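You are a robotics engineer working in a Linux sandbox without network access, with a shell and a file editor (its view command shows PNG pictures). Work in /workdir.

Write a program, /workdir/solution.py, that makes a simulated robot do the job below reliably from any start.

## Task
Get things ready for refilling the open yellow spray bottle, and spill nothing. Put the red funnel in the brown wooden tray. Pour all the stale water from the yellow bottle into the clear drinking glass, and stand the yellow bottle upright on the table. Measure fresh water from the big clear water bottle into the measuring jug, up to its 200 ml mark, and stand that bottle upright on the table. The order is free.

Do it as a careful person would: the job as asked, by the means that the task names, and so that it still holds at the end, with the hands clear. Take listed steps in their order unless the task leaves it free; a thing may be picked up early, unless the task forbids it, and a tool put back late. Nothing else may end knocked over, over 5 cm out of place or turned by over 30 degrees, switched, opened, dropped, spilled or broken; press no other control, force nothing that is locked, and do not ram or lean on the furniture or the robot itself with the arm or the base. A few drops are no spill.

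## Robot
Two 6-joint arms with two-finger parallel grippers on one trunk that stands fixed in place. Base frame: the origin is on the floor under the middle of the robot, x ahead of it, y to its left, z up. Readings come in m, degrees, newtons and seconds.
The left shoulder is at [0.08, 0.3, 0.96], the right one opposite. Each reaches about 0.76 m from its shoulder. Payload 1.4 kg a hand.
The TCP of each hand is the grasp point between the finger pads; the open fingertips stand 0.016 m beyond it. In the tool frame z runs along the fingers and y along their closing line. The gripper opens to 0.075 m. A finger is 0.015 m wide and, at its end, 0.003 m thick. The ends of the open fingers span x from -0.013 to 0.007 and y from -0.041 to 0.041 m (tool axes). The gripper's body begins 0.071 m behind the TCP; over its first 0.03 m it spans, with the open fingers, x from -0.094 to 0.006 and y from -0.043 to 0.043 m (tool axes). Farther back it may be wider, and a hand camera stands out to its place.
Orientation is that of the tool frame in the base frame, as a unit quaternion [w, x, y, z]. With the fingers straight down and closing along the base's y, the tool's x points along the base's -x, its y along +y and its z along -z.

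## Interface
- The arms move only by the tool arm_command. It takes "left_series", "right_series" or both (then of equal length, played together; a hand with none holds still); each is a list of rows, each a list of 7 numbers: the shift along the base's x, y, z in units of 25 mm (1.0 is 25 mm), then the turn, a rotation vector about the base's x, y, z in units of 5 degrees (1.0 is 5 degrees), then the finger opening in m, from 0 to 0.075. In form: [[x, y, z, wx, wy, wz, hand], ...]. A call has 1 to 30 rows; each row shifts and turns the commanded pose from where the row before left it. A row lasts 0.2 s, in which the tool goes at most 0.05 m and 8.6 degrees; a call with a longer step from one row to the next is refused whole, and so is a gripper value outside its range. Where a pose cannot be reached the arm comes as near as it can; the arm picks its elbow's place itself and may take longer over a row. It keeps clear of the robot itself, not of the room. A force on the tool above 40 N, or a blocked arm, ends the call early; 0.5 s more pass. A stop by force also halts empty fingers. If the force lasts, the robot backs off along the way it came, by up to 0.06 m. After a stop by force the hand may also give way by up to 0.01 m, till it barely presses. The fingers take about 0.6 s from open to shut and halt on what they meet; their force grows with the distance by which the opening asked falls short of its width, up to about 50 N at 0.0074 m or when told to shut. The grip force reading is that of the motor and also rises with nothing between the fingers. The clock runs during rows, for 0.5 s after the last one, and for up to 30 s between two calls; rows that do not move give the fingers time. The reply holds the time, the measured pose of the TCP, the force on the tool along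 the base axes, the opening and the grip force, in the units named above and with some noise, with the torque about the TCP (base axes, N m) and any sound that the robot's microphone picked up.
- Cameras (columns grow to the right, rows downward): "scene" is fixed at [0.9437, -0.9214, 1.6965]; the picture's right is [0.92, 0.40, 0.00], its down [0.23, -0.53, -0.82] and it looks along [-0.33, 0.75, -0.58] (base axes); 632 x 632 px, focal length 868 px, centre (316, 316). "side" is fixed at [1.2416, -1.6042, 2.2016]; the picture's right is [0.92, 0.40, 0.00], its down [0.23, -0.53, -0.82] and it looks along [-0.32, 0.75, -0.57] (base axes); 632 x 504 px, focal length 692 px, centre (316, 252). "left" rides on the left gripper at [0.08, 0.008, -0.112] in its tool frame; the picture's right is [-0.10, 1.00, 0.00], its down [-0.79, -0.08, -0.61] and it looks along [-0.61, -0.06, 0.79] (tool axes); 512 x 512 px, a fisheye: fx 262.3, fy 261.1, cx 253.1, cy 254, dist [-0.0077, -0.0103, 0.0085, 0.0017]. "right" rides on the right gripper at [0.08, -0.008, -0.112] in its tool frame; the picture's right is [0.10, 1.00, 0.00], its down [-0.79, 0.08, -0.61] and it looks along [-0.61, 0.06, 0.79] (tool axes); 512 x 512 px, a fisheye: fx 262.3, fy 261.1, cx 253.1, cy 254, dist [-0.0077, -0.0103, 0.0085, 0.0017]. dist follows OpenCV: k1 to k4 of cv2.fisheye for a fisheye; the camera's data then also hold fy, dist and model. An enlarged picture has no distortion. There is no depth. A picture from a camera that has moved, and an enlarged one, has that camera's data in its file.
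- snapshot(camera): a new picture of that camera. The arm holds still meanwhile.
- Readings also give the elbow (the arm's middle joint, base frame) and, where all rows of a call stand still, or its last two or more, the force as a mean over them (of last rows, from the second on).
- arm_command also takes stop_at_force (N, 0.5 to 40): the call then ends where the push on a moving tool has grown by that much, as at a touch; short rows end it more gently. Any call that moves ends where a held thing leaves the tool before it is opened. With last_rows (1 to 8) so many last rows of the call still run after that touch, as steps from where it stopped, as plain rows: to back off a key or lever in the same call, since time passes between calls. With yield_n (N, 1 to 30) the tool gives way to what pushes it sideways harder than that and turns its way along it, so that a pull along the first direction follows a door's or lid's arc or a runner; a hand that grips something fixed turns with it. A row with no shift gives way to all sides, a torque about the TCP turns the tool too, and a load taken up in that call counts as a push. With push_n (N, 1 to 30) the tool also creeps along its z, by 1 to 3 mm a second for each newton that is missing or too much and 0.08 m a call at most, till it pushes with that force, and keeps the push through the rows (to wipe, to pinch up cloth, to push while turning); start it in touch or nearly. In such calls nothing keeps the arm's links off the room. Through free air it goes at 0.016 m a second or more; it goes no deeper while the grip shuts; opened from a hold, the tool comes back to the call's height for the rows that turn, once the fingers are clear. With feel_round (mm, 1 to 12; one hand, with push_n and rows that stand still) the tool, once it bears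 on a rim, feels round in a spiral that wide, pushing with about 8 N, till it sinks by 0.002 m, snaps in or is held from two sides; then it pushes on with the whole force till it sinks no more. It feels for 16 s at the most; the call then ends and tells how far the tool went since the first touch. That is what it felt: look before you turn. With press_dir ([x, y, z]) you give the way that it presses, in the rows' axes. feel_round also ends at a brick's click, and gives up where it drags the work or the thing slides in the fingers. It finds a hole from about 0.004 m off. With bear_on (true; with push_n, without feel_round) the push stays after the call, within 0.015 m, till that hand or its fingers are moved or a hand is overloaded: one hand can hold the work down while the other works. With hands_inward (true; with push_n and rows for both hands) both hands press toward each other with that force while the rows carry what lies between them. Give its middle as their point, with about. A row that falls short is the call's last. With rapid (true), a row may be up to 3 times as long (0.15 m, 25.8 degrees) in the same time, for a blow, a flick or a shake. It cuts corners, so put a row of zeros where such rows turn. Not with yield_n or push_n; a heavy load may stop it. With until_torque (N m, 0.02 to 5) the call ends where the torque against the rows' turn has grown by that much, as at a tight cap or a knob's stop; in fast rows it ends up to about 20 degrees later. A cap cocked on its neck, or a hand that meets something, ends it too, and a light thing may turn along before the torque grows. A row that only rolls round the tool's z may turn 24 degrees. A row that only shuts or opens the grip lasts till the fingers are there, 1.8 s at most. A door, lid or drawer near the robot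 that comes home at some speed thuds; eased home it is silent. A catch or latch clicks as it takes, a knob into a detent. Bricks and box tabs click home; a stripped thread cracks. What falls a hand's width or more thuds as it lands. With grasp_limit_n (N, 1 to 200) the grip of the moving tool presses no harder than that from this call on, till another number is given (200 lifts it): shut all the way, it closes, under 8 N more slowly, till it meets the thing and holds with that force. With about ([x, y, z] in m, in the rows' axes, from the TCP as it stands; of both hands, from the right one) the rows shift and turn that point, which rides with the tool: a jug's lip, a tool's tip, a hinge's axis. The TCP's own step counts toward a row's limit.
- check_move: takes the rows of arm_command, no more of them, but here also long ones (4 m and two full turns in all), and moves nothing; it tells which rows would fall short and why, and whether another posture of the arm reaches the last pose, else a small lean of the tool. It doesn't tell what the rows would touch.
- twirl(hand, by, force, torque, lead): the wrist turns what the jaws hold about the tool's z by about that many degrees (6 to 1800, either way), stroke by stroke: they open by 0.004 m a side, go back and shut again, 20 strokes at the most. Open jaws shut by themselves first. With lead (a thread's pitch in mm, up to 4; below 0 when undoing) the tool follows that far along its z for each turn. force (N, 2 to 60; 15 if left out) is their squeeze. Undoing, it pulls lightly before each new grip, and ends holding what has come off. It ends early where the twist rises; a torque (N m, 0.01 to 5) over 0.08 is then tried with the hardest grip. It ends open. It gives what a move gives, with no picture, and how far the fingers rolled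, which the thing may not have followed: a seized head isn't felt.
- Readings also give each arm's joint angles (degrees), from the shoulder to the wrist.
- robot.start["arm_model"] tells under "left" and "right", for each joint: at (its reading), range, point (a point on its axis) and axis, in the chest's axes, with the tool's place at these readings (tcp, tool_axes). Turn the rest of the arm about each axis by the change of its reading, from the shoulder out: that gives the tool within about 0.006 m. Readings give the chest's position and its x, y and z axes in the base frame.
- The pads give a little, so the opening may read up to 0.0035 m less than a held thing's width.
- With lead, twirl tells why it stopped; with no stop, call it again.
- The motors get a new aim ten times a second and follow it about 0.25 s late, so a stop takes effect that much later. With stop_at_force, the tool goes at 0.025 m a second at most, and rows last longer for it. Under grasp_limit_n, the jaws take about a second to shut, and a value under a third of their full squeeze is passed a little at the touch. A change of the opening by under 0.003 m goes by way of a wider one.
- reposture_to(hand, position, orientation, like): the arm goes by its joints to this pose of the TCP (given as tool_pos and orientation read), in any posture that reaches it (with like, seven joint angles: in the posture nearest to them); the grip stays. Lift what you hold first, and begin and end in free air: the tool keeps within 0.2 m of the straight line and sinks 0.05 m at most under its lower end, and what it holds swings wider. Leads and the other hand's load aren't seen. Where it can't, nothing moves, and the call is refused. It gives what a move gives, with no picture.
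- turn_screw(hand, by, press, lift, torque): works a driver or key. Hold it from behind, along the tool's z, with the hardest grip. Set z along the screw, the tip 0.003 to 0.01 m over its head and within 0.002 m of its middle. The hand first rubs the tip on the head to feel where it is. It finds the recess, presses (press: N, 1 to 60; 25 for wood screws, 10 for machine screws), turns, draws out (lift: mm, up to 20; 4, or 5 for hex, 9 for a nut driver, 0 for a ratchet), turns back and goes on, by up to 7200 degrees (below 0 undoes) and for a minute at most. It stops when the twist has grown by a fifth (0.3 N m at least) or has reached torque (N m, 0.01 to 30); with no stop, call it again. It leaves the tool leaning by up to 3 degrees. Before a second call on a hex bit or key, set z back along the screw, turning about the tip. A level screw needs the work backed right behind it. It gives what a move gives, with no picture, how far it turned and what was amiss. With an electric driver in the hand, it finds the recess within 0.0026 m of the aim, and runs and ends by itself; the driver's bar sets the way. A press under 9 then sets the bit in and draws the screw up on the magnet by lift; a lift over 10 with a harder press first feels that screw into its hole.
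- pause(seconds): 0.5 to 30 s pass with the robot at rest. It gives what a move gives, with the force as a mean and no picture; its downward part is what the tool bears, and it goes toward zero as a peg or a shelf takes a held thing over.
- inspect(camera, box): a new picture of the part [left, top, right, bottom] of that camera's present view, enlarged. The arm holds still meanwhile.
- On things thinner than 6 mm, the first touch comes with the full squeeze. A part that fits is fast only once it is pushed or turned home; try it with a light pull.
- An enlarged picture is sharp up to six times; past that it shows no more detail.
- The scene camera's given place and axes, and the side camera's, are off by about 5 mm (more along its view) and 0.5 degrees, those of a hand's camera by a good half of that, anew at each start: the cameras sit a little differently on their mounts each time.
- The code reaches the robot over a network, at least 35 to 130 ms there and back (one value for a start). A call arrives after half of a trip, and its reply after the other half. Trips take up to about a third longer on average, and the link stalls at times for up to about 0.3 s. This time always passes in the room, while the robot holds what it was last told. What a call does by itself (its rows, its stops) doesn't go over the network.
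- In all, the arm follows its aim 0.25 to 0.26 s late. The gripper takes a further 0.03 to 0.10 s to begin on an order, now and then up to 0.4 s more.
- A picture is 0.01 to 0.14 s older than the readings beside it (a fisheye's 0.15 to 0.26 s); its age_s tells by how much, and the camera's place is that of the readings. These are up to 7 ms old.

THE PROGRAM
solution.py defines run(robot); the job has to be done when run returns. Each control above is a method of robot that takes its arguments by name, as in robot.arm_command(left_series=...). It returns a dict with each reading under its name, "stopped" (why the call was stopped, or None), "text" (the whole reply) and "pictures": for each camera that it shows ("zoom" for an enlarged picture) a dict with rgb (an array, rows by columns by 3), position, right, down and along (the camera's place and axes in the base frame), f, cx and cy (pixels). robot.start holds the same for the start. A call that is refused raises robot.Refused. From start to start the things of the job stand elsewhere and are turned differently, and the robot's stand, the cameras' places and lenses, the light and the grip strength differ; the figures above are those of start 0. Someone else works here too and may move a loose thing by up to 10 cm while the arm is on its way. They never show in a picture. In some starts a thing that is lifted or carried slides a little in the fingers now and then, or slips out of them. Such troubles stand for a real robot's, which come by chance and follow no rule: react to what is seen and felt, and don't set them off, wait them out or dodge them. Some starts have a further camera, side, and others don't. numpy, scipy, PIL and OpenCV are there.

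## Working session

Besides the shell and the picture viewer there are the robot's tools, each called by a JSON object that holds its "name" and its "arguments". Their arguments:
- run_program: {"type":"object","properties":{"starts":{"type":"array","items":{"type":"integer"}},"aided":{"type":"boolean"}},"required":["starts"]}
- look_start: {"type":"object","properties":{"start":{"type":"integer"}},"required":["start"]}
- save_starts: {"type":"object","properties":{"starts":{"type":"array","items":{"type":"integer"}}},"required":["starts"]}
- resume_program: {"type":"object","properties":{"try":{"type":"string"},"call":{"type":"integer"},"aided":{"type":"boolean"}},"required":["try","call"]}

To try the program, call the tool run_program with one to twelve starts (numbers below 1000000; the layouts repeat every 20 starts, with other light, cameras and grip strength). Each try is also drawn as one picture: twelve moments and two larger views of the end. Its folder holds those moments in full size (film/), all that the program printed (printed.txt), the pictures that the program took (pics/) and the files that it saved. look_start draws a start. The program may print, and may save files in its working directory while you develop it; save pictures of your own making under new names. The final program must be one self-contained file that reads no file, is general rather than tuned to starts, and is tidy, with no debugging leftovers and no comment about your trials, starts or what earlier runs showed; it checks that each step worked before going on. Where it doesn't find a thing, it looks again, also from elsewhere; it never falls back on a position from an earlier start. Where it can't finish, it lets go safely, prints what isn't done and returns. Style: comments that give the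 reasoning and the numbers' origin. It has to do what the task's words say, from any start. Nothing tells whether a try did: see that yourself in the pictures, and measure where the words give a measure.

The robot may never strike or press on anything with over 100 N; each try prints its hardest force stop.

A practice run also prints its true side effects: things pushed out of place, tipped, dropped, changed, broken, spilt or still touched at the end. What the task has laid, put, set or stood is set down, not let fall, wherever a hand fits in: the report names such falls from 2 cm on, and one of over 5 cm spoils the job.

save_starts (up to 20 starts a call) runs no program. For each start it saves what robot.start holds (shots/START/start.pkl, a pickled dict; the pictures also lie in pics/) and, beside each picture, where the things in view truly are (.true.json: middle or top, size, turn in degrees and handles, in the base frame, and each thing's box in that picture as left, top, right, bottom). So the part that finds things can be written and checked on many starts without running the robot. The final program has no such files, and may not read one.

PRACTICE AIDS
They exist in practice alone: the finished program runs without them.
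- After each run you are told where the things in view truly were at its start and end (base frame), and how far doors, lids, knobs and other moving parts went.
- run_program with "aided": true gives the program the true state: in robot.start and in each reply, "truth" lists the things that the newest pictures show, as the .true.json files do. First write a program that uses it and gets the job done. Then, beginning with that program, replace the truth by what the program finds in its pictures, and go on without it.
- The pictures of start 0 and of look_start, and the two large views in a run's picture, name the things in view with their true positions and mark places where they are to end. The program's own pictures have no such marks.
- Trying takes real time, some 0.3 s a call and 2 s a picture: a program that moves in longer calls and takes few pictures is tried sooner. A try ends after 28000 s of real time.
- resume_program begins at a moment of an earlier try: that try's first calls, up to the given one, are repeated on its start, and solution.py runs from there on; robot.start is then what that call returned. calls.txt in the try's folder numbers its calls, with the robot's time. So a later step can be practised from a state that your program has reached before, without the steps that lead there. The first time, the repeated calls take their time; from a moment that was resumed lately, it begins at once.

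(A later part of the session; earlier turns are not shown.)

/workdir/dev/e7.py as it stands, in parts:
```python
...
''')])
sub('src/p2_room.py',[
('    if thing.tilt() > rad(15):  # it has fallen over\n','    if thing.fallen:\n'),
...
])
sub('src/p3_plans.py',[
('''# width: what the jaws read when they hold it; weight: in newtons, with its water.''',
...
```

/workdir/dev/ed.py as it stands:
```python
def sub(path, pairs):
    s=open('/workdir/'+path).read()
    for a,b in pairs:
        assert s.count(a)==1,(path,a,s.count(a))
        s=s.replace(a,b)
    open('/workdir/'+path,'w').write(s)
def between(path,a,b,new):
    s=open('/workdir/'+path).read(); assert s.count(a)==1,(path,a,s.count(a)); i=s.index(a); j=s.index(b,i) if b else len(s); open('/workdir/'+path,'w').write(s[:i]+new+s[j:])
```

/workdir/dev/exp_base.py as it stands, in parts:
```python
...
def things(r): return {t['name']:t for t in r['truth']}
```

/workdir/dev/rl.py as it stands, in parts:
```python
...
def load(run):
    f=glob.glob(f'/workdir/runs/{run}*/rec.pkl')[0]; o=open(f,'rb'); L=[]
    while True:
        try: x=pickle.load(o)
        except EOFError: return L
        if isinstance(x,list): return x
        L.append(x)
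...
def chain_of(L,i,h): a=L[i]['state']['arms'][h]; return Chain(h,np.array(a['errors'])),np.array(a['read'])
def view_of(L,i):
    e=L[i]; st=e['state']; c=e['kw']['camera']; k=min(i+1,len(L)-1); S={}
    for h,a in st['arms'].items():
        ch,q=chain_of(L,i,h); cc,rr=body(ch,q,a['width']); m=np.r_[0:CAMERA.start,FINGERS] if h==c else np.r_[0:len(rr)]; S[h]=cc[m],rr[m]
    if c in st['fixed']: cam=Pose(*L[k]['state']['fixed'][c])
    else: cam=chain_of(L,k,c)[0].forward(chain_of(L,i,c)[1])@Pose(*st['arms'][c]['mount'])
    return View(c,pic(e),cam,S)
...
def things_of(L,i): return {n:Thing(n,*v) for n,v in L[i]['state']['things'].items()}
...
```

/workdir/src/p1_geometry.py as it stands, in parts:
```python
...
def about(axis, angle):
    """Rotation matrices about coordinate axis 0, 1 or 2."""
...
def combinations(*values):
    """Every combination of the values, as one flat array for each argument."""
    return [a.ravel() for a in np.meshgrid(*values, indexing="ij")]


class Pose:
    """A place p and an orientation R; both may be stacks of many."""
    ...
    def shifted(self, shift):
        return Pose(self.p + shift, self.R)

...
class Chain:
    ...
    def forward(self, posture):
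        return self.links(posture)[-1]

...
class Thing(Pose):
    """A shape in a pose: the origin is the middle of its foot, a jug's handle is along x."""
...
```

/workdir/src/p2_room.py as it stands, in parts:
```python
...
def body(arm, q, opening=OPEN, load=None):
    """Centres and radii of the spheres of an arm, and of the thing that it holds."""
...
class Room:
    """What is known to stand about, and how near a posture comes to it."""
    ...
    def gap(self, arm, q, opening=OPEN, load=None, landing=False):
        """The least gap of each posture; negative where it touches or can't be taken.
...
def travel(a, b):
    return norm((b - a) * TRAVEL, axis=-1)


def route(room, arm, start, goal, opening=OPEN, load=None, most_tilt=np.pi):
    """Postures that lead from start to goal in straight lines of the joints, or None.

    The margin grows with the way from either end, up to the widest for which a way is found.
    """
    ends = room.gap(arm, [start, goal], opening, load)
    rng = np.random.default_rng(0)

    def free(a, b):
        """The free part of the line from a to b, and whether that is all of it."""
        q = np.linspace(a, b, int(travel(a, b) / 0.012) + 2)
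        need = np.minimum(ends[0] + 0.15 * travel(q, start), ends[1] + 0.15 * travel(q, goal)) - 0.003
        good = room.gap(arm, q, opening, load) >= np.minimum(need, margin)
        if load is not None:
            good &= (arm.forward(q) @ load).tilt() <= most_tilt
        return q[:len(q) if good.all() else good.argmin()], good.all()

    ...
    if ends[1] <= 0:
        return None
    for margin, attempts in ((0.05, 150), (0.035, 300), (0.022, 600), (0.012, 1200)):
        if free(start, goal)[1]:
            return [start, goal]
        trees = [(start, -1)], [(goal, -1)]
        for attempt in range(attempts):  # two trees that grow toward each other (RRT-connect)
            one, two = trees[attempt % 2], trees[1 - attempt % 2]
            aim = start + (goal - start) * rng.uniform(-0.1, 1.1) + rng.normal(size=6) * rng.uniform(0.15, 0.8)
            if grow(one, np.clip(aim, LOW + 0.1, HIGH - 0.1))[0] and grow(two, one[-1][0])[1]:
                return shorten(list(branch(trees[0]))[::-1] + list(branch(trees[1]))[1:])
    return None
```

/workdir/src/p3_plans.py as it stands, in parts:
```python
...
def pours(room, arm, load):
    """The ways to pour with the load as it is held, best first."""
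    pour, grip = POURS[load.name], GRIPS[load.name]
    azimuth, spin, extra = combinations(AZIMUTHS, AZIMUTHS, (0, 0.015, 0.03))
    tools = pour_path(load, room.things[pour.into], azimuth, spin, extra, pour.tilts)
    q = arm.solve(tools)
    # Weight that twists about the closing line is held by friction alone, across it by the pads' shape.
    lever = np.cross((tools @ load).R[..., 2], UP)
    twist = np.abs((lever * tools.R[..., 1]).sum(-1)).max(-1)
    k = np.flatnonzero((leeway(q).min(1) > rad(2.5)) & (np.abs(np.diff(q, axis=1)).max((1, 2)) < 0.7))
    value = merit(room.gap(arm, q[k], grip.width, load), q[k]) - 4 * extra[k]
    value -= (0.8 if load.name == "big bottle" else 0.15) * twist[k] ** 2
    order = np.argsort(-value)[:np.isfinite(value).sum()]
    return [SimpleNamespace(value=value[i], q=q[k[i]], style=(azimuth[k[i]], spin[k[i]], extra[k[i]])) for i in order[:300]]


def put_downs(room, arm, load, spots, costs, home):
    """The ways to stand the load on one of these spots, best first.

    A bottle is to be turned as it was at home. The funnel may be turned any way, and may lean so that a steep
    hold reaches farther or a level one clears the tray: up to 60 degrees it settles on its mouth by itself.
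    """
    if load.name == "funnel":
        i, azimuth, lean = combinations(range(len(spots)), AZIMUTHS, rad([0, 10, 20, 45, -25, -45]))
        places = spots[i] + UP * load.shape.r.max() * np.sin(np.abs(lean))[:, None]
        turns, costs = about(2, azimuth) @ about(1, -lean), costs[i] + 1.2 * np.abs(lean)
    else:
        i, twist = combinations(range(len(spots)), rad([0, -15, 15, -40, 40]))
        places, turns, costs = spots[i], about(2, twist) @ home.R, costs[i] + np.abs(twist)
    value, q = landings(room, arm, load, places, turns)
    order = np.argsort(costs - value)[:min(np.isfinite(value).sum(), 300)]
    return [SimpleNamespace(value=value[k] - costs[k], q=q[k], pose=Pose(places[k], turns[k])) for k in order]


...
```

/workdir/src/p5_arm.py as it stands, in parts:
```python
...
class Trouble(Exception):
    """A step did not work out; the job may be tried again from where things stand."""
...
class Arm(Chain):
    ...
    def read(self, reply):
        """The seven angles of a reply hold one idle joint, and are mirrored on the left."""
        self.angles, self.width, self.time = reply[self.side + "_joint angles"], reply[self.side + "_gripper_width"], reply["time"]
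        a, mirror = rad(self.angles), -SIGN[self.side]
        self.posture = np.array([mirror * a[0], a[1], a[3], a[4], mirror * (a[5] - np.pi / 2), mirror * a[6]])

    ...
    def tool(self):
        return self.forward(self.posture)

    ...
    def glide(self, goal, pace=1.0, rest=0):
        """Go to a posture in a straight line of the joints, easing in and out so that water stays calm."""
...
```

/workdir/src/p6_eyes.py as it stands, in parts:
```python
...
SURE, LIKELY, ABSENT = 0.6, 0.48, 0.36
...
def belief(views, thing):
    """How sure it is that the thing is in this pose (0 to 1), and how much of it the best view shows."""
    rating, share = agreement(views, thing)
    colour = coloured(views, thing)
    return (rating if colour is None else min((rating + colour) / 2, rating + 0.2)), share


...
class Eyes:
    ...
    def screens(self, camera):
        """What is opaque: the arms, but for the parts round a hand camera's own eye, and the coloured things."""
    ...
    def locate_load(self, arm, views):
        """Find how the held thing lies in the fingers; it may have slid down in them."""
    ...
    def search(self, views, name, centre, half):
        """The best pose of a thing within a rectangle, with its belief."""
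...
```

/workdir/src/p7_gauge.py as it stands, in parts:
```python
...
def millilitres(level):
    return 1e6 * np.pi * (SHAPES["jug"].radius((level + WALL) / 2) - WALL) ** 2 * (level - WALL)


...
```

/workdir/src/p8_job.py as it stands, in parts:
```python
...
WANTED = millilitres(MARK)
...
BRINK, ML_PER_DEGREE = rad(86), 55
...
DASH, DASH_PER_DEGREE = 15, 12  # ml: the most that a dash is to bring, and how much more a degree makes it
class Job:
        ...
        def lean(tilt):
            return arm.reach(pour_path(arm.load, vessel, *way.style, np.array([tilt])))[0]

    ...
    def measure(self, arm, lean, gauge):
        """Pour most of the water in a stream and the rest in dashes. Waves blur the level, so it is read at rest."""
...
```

View /workdir/view/a.png

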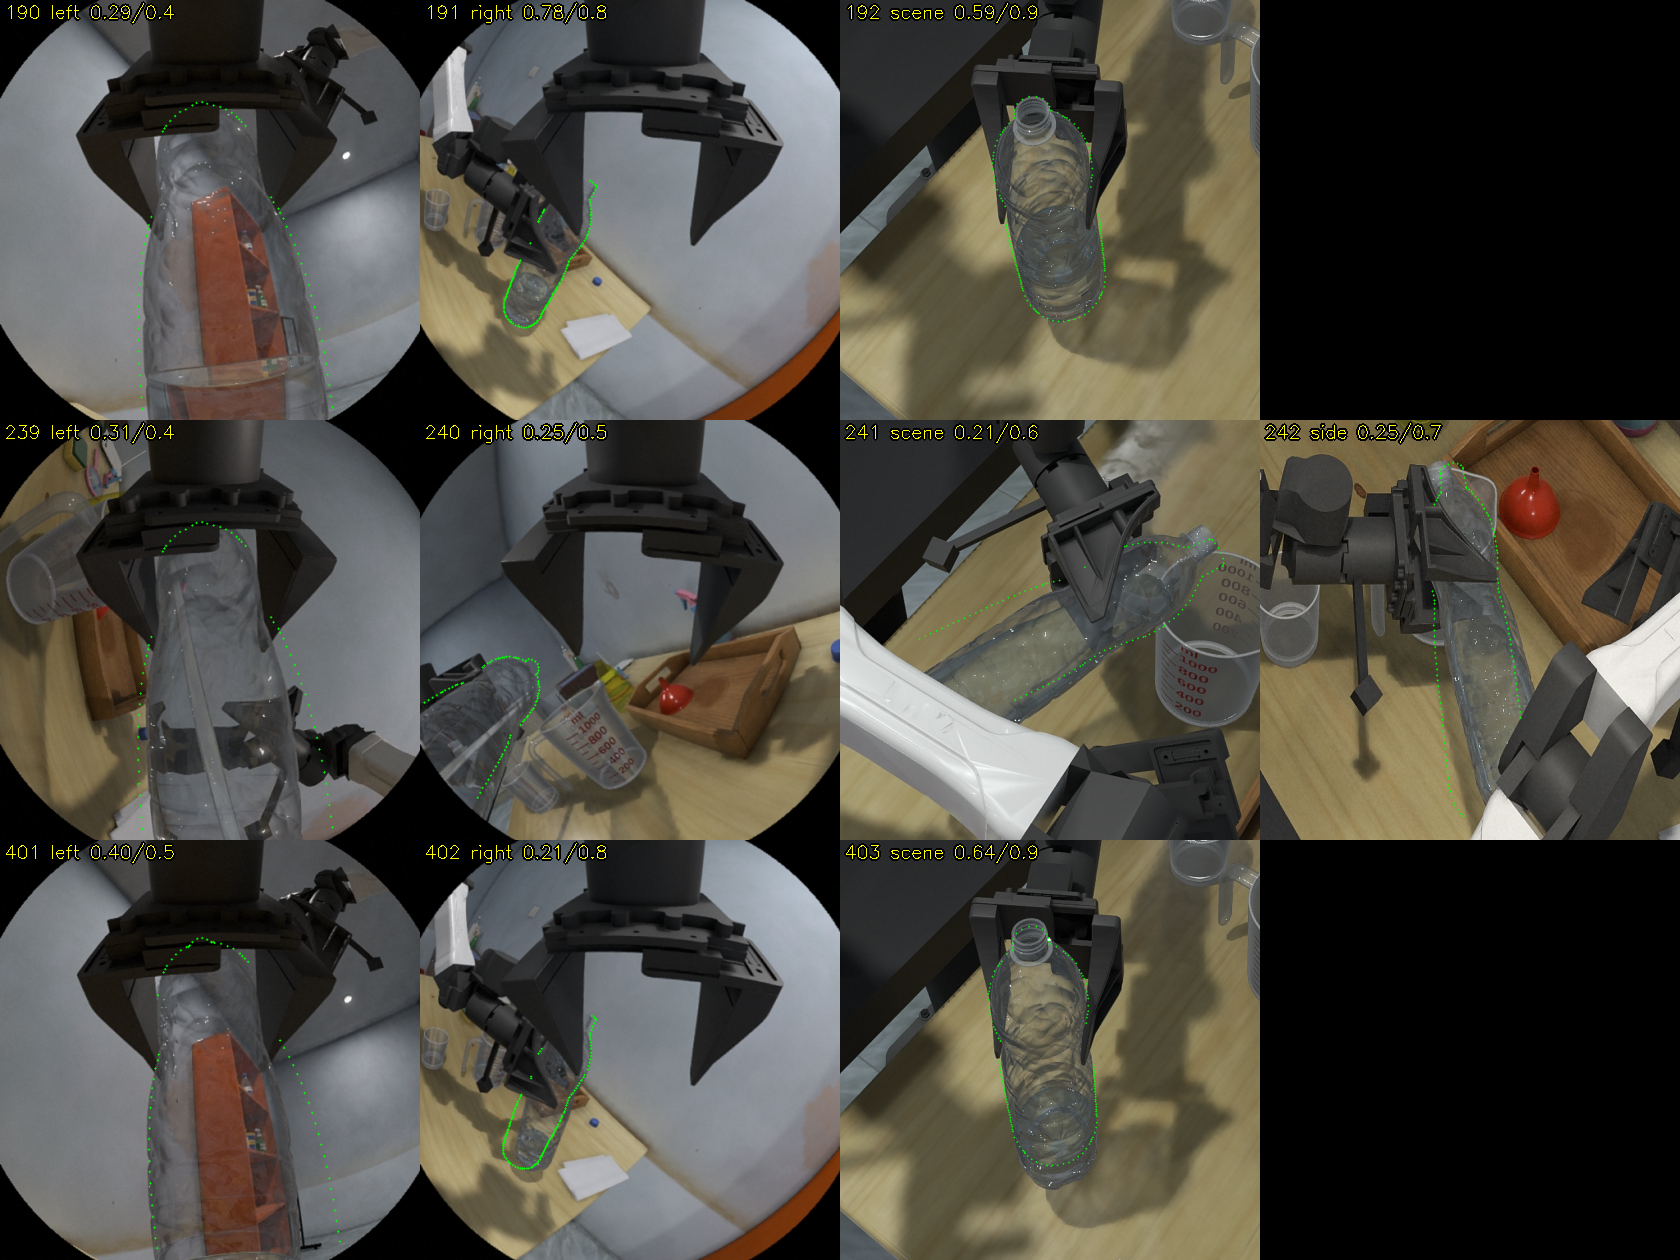

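```bash
cd /workdir/dev; export OMP_NUM_THREADS=1; python - <<'E'
from ed import *
between('src/p6_eyes.py','    def locate_load(self','    def search(self','''    def locate_load(self, arm, views):
        """Find how the held thing lies in the fingers; it may have slid down in them, or swung between their pads."""
        expected, options = arm.held, []
        slid = [expected.shifted(-UP * way) for way in (0.012, 0.025, 0.04, 0.055)]
        swung = [arm.tool @ Pose((0, 0, 0), about(1, angle)) @ arm.load for angle in rad([5, -5, 10, -10, 16, -16, 24, -24])]
        for guess in [expected, *slid, *swung]:
            held = expected.at(guess)
            fit([(view, held) for view in views], {held: [0.005] * 3 + [0.05] * 3}, 0.01)
            options.append((belief(views, held)[0] - 0.05 * (guess is not expected), held))
        sure, held = max(options, key=lambda option: option[0])
        if sure > ABSENT:
            arm.load = held.at(arm.tool.inv() @ held)
        return sure

''')
between('src/p8_job.py','    def measure(self','    # The whole','''    def measure(self, arm, lean, gauge):
        """Tip the bottle bit by bit till water shows in the jug, and add the rest in dashes.

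        Waves blur the level, so after each dash it is read at rest, with the bottle tipped back.
        """
        tilt, aim = BRINK, None
        for _ in range(60):
            arm.glide(lean(tilt), 0.5 if aim is None else 1)
            if aim is None:
                self.robot.pause(seconds=1)  # the first 70 ml don't show, so they get time to run
            level = None
            if aim is not None or gauge.read(2) is not None:
                arm.glide(lean(tilt - rad(7)))
                self.robot.pause(seconds=3)
                level = gauge.read()
            if level is None:
                if aim is not None and self.amount > WANTED / 2:
                    raise Trouble("the water in the jug can't be seen any more")
                tilt, aim = tilt + rad(0.4), None
            else:
                gained, self.amount = millilitres(level) - self.amount, millilitres(level)
                if self.amount > WANTED - 3:
                    return
                # The wrist's friction can double a dash, and none can be taken back: so aim at half of what is missing.
                aim, first = min((WANTED - self.amount) / 2, DASH), aim is None
                tilt += rad(-2 if first else np.clip((aim - gained) / DASH_PER_DEGREE + gained / ML_PER_DEGREE, -2, 0.5))
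            if tilt > POURS[arm.load.name].tilts[-1]:
                break
        raise Trouble("the water in the jug stays under the mark")

''')
E
cat > ll1.py <<'E'
from rl import *
import sys,time
for run in sys.argv[1:]:
    L=load(run); out=[]
    for l in open(f'/workdir/runs/{run}/log.txt'):
        if '  load ' not in l: continue
        end=int(l.split()[0]); I=[]; i=end
        while L[i]['name']=='inspect': I.append(i); i-=1
        seen=set()
        while L[i]['name']=='snapshot' and L[i]['kw']['camera'] not in seen: seen.add(L[i]['kw']['camera']); I.append(i); i-=1
        st=L[end]['state']; h=next(h for h,a in st['arms'].items() if a['load']); ch,q=chain_of(L,end+1,h)
        arm=SimpleNamespace(tool=ch.forward(chain_of(L,end,h)[1]),load=Thing(*st['arms'][h]['load'])); arm.held=arm.load.at(arm.tool@arm.load)
        views=[view_of(L,i) for i in I]
        for v in views:
            v.screens={k:(c[:FINGERS.stop],r[:FINGERS.stop]) for k,(c,r) in v.screens.items()}
        t=time.process_time(); s=Eyes.locate_load(None,arm,views); old=Thing(*L[end+1]['state']['arms'][h]['load'])
        d=deg(np.arccos(np.clip(old.R[:,2]@arm.load.R[:,2],-1,1)))
        out.append('%s %s>%.2f %.0f°'%(old.name[0],l.split()[3],s,d) if d>2 or s<.5 else '.')
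    print(run,' '.join(out),'%.1fs'%(time.process_time()-t))
E
R=($(cd ../runs; ls -d 023_* 024_*)); python ll1.py ${R[@]:0:10} > /tmp/a.txt 2>&1 & python ll1.py ${R[@]:10} > /tmp/b.txt 2>&1; wait; cat /tmp/a.txt /tmp/b.txt | cut -c1-200 | head -30
```

```text
023_start40 . . . . . . . . . . . 0.2s
023_start41 . . . . . . . . . . 0.4s
023_start42 . . . . . . . b 0.34>0.63 21° b 0.23>0.32 0° b 0.28>0.40 24° 0.4s
023_start43 . . . . . . . . . . 0.4s
023_start46 . . . . . . . . . . 0.5s
023_start48 . . . . . . . . . . 0.4s
023_start49 . . . . . . . . . . 0.4s
023_start53 . . . . . . . . . . 0.4s
024_start44 . . . . . . . . . . 0.3s
024_start45 . . . . . . . b 0.38>0.63 5° b 0.42>0.62 5° . 0.4s
024_start47 . . . . . . . . . . 0.4s
024_start50 . . . . . . . . . . 0.4s
024_start51 . . . . . . . . . . 0.4s
024_start52 . . . . . . . . . . 0.5s
024_start54 . . . . . . . . . . 0.3s
024_start55 . . . . b 0.29>0.63 9° b 0.35>0.64 9° b 0.47>0.58 6° . . . . . 0.3s
024_start56 . . . . . . . . . . 0.4s
024_start57 . . . . . . . . . . 0.4s
024_start58 . . . . . . . . . . 0.5s
024_start59 . . . . . . . . . . 0.4s
```

```bash
cd /workdir/dev; export OMP_NUM_THREADS=1; cat > tw1.py <<'E'
from rl import *
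import sys
for run in sys.argv[1:]:
    L=load(run); T={}; F=0; W=[]
    for i in range(1,len(L)-1):
        st=L[i]['state']
        for h,a in st['arms'].items():
            if a['load'] and a['load'][0]=='big bottle' and L[i]['name'] in('reposture_to','arm_command'):
                ch,q=chain_of(L,i+1,h); tool=ch.forward(q); t=tool@Thing(*a['load'])
                c=.316*np.interp(t.tilt(),rad([55,90]),(.2,.42)); com=t.p+t.R[:,2]*c
                tq=np.cross(com-tool.p,-UP*a['weight'])@tool.R[:,1]; k=L[i]['tag'].split()[0]
                if abs(tq)>abs(T.get(k,(0,))[0]): T[k]=(tq,deg(t.tilt()))
                if k=='pour': F=L[i]['reply'][h+'_gripper_force']; W.append(L[i]['reply'][h+'_gripper_width']*1000); dip=deg(np.arctan2(-Thing(*a['load']).R[2,2],-Thing(*a['load']).R[0,2]))
    print(run[-2:],'F %.0f w %.1f-%.1f dip %.0f'%(F,max(W),min(W),dip),' '.join('%s %.2f@%.0f'%(k,*v) for k,v in T.items() if k!='take'))
E
python tw1.py $(cd ../runs; ls -d 023_* 024_*)
```

```text
40 F 39 w 64.8-64.8 dip 5 pour -0.08@55 stream -0.05@56 put -0.05@52
41 F 34 w 64.5-63.7 dip 1 pour -0.08@55 stream -0.05@56 put -0.05@51
42 F 35 w 64.2-64.2 dip 8 pour 0.25@32 stream -0.05@57 put 0.11@25
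43 F 34 w 65.6-65.5 dip 6 pour -0.07@55 stream -0.05@56 put -0.05@56
46 F 33 w 64.8-63.7 dip 1 pour -0.07@55 stream -0.05@56 put -0.05@51
48 F 34 w 65.1-65.1 dip -2 pour -0.06@5 stream 0.01@93 put -0.02@0
49 F 37 w 64.5-64.5 dip 2 pour -0.09@55 stream -0.05@55 put -0.04@51
53 F 37 w 65.3-65.3 dip 0 pour -0.08@51 stream -0.05@55 put -0.05@52
44 F 38 w 63.5-63.5 dip 1 pour -0.08@50 stream -0.05@55 put -0.05@55
45 F 33 w 65.5-65.1 dip -5 pour 0.25@40 stream -0.04@55 put 0.10@26
47 F 34 w 64.8-64.7 dip 0 pour -0.08@55 stream -0.05@56 put -0.05@56
50 F 38 w 63.6-63.5 dip -0 pour -0.08@58 stream -0.05@57 put -0.05@52
51 F 36 w 65.3-65.0 dip 0 pour -0.08@55 stream -0.05@55 put -0.05@51
52 F 36 w 64.2-64.2 dip 1 pour -0.08@54 stream -0.05@55 put -0.05@55
54 F 32 w 63.8-63.5 dip -0 pour -0.08@55 stream -0.06@56 put -0.06@56
55 F 30 w 66.5-66.3 dip 0 pour -0.09@55 stream -0.05@56 put -0.05@56
56 F 36 w 64.8-64.5 dip 12 pour -0.14@55 stream -0.08@56 put -0.08@56
57 F 32 w 65.4-65.4 dip 3 pour -0.05@4 stream 0.01@92 put -0.02@0
58 F 34 w 64.2-64.0 dip -0 pour -0.08@50 stream -0.05@56 put -0.05@56
59 F 38 w 68.3-68.3 dip 4 pour -0.04@4 stream -0.01@59 put -0.02@0
```

```bash
cd /workdir/dev; export OMP_NUM_THREADS=1; python - <<'E'
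from ed import *
sub('src/p2_room.py',[
('''def route(room, arm, start, goal, opening=OPEN, load=None, most_tilt=np.pi):
''','''def twist(tool, load):
    """The share of a load's leverage that acts about the closing line, where friction alone holds it."""
    return np.abs((np.cross((tool @ load).R[..., 2], UP) * tool.R[..., 1]).sum(-1))


def route(room, arm, start, goal, opening=OPEN, load=None, most_tilt=np.pi, most_twist=1.0):
'''),
('''            good &= (arm.forward(q) @ load).tilt() <= most_tilt
''','''            tool = arm.forward(q)
            good &= ((tool @ load).tilt() <= most_tilt) & (twist(tool, load) <= most_twist)
'''),
('''            aim = start + (goal - start) * rng.uniform(-0.1, 1.1) + rng.normal(size=6) * rng.uniform(0.15, 0.8)
''','''            astray = rng.normal(size=6) * rng.uniform(0.15, 0.8)
            astray[3] -= astray[1:4].sum() * (1 - most_twist / 2) * (most_twist < 1)  # the wrist keeps the hand's dip
            aim = start + (goal - start) * rng.uniform(-0.1, 1.1) + astray
''')])
sub('src/p3_plans.py',[
('''    # Weight that twists about the closing line is held by friction alone, across it by the pads' shape.
    lever = np.cross((tools @ load).R[..., 2], UP)
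    twist = np.abs((lever * tools.R[..., 1]).sum(-1)).max(-1)
''',''),
('''* twist[k] ** 2
''','''* twist(tools[k], load).max(-1) ** 2
'''),
('''        i, twist = combinations(range(len(spots)), rad([0, -15, 15, -40, 40]))
        places, turns, costs = spots[i], about(2, twist) @ home.R, costs[i] + np.abs(twist)
''','''        i, spin = combinations(range(len(spots)), rad([0, -15, 15, -40, 40]))
        places, turns, costs = spots[i], about(2, spin) @ home.R, costs[i] + np.abs(spin)
''')])
E
cat > tw2.py <<'E'
from rl import *
import sys,time
for run in sys.argv[1:]:
    L=load(run); lines=open(f'/workdir/runs/{run}/log.txt').read().split('\n')
    for k,l in enumerate(lines):
        if '== p' in l and 'big' in l:
            w=next(x for x in lines[k+1:] if ' way '+l.split()[4] in x); i=int(w.split()[0]); h='left' if l.split()[4]=='l' else 'right'
            goal=rad(np.array(w.split('[')[1].split(']')[0].split(),float)); ch,q=chain_of(L,i+1,h); st=L[i+1]['state']; ld=Thing(*st['arms'][h]['load'])
            room=Room(); room.things=things_of(L,i+1); tray=room.things['tray']; b=tray.R[:,1]*np.sign(tray.R[0,1]); room.wall=b,b@tray.p+.19
            room.arms={OTHER[h]:body(*chain_of(L,i+1,OTHER[h]))}; out=[]; e=twist(ch.forward(np.array([q,goal])),ld).max()
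            for mt in (max(.2,e+.03),1):
                t=time.process_time(); p=route(room,ch,q,goal,.065,ld,rad(59.5),mt)
                if p is None: out.append('None %.0fs'%(time.process_time()-t)); continue
                Q=np.vstack([np.linspace(a,b,20) for a,b in zip(p,p[1:])]); out.append('n%d len %.2f gap %.0f tw %.2f %.0fs'%(len(p),sum(travel(a,b) for a,b in zip(p,p[1:])),1000*np.median(room.gap(ch,Q,.065,ld)),twist(ch.forward(Q),ld).max(),time.process_time()-t))
            if not out[0].startswith('n2'): print(run[-2:],l.split()[3],'ends %.2f'%e,out)
E
python tw2.py $(cd ../runs; ls -d 023_* 024_*) 2>&1 | tail -20
```

```text
45 put ends 0.11 ['n4 len 0.73 gap 58 tw 0.11 0s', 'n4 len 0.75 gap 57 tw 0.27 0s']
47 pour ends 0.11 ['n3 len 0.29 gap 53 tw 0.11 0s', 'n3 len 0.29 gap 51 tw 0.11 0s']
47 put ends 0.13 ['n4 len 0.29 gap 51 tw 0.13 0s', 'n4 len 0.29 gap 50 tw 0.13 0s']
50 pour ends 0.11 ['n4 len 0.17 gap 50 tw 0.11 0s', 'n3 len 0.17 gap 51 tw 0.11 0s']
50 put ends 0.13 ['n3 len 0.17 gap 52 tw 0.13 0s', 'n4 len 0.17 gap 49 tw 0.13 0s']
51 pour ends 0.10 ['n3 len 0.30 gap 49 tw 0.10 0s', 'n3 len 0.29 gap 48 tw 0.10 0s']
51 put ends 0.14 ['n5 len 0.30 gap 51 tw 0.14 0s', 'n4 len 0.30 gap 55 tw 0.14 0s']
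52 pour ends 0.09 ['n3 len 0.66 gap 50 tw 0.09 0s', 'n4 len 0.66 gap 52 tw 0.09 0s']
52 put ends 0.12 ['n3 len 0.66 gap 50 tw 0.12 0s', 'n3 len 0.66 gap 50 tw 0.12 0s']
54 pour ends 0.09 ['n3 len 0.29 gap 50 tw 0.09 0s', 'n3 len 0.29 gap 49 tw 0.09 0s']
54 put ends 0.13 ['n3 len 0.29 gap 53 tw 0.13 0s', 'n3 len 0.29 gap 53 tw 0.13 0s']
55 pour ends 0.11 ['n3 len 0.39 gap 50 tw 0.11 0s', 'n3 len 0.38 gap 52 tw 0.11 0s']
55 put ends 0.13 ['n3 len 0.39 gap 50 tw 0.13 0s', 'n3 len 0.39 gap 52 tw 0.13 0s']
56 pour ends 0.23 ['n3 len 0.20 gap 53 tw 0.23 0s', 'n4 len 0.20 gap 50 tw 0.23 0s']
56 put ends 0.24 ['n3 len 0.20 gap 51 tw 0.24 0s', 'n4 len 0.20 gap 52 tw 0.24 0s']
57 pour ends 0.03 ['n4 len 0.38 gap 43 tw 0.03 0s', 'n6 len 0.38 gap 41 tw 0.03 0s']
58 pour ends 0.09 ['n4 len 0.24 gap 52 tw 0.09 0s', 'n4 len 0.24 gap 52 tw 0.09 0s']
58 put ends 0.12 ['n4 len 0.24 gap 52 tw 0.12 0s', 'n3 len 0.24 gap 51 tw 0.12 0s']
59 pour ends 0.01 ['n3 len 0.34 gap 27 tw 0.01 0s', 'n3 len 0.34 gap 26 tw 0.01 0s']
59 put ends 0.01 ['n3 len 0.35 gap 56 tw 0.01 0s', 'n3 len 0.35 gap 55 tw 0.01 0s']
```

```bash
cd /workdir; ls; ls src dev; wc -l src/*.py; cat dev/build.sh
```

```text
__pycache__
bak_src_0701
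bak_src_0730
bak_src_0850
bak_src_1020
bak_src_1315
bak_src_1425
bak_src_1700
dev
pics
runs
shots
solution.py
src
start0
view
dev:
body.py
build.sh
ck1.py
ck2.py
common.py
e1.py
e2.py
e3.py
e4.py
e5.py
e6.py
e7.py
ed.py
ek1.py
ek2.py
exp_base.py
f1.py
f2.py
f3.py
fake.py
fake2.py
fl1.py
fl2.py
fl3.py
fl4.py
groups.pkl
j1.py
kin.py
lag.pkl
lg1.py
lg2.py
lg3.py
lg4.py
lg5.py
lib.py
ll1.py
lv.sh
lv1.py
lv2.py
lv3.py
mkrep.py
mkrep2.py
mkstate.py
mv1.py
om1.py
om2.py
om3.py
om4.py
om5.py
om6.py
ov1.py
ov2.py
ov3.py
pk.py
pk2.py
plan0.py
plot.py
pt1.py
r0.py
rec.py
rl.py
sheet.py
sight_005.pkl
sight_010_start0.pkl
sight_010_start1.pkl
sight_010_start2.pkl
sl1.py
sl2.py
state.py
sv1.py
t1.py
t2.py
t3.py
t4.py
t5.py
t6.py
td1.py
tp1.py
tp2.py
tw1.py
tw2.py
v6.py
v7.py
v8.py
vis0.py
vis1.py
x1.py
x2.py
x3.py
x4.py
x5.py
x6.py
x7.py
x8.py

src:
p1_geometry.py
p2_room.py
p3_plans.py
p4_vision.py
p5_arm.py
p6_eyes.py
p7_gauge.py
p8_job.py
  351 src/p1_geometry.py
  239 src/p2_room.py
  159 src/p3_plans.py
  220 src/p4_vision.py
  204 src/p5_arm.py
  274 src/p6_eyes.py
   88 src/p7_gauge.py
  376 src/p8_job.py
 1911 total
#!/bin/bash
# build.sh [rec.py [experiment.py ...]]: the program, followed by these development files
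cd /workdir/dev
cat ../src/p[0-9]_*.py "$@" > ../solution.py
python -m py_compile ../solution.py
```

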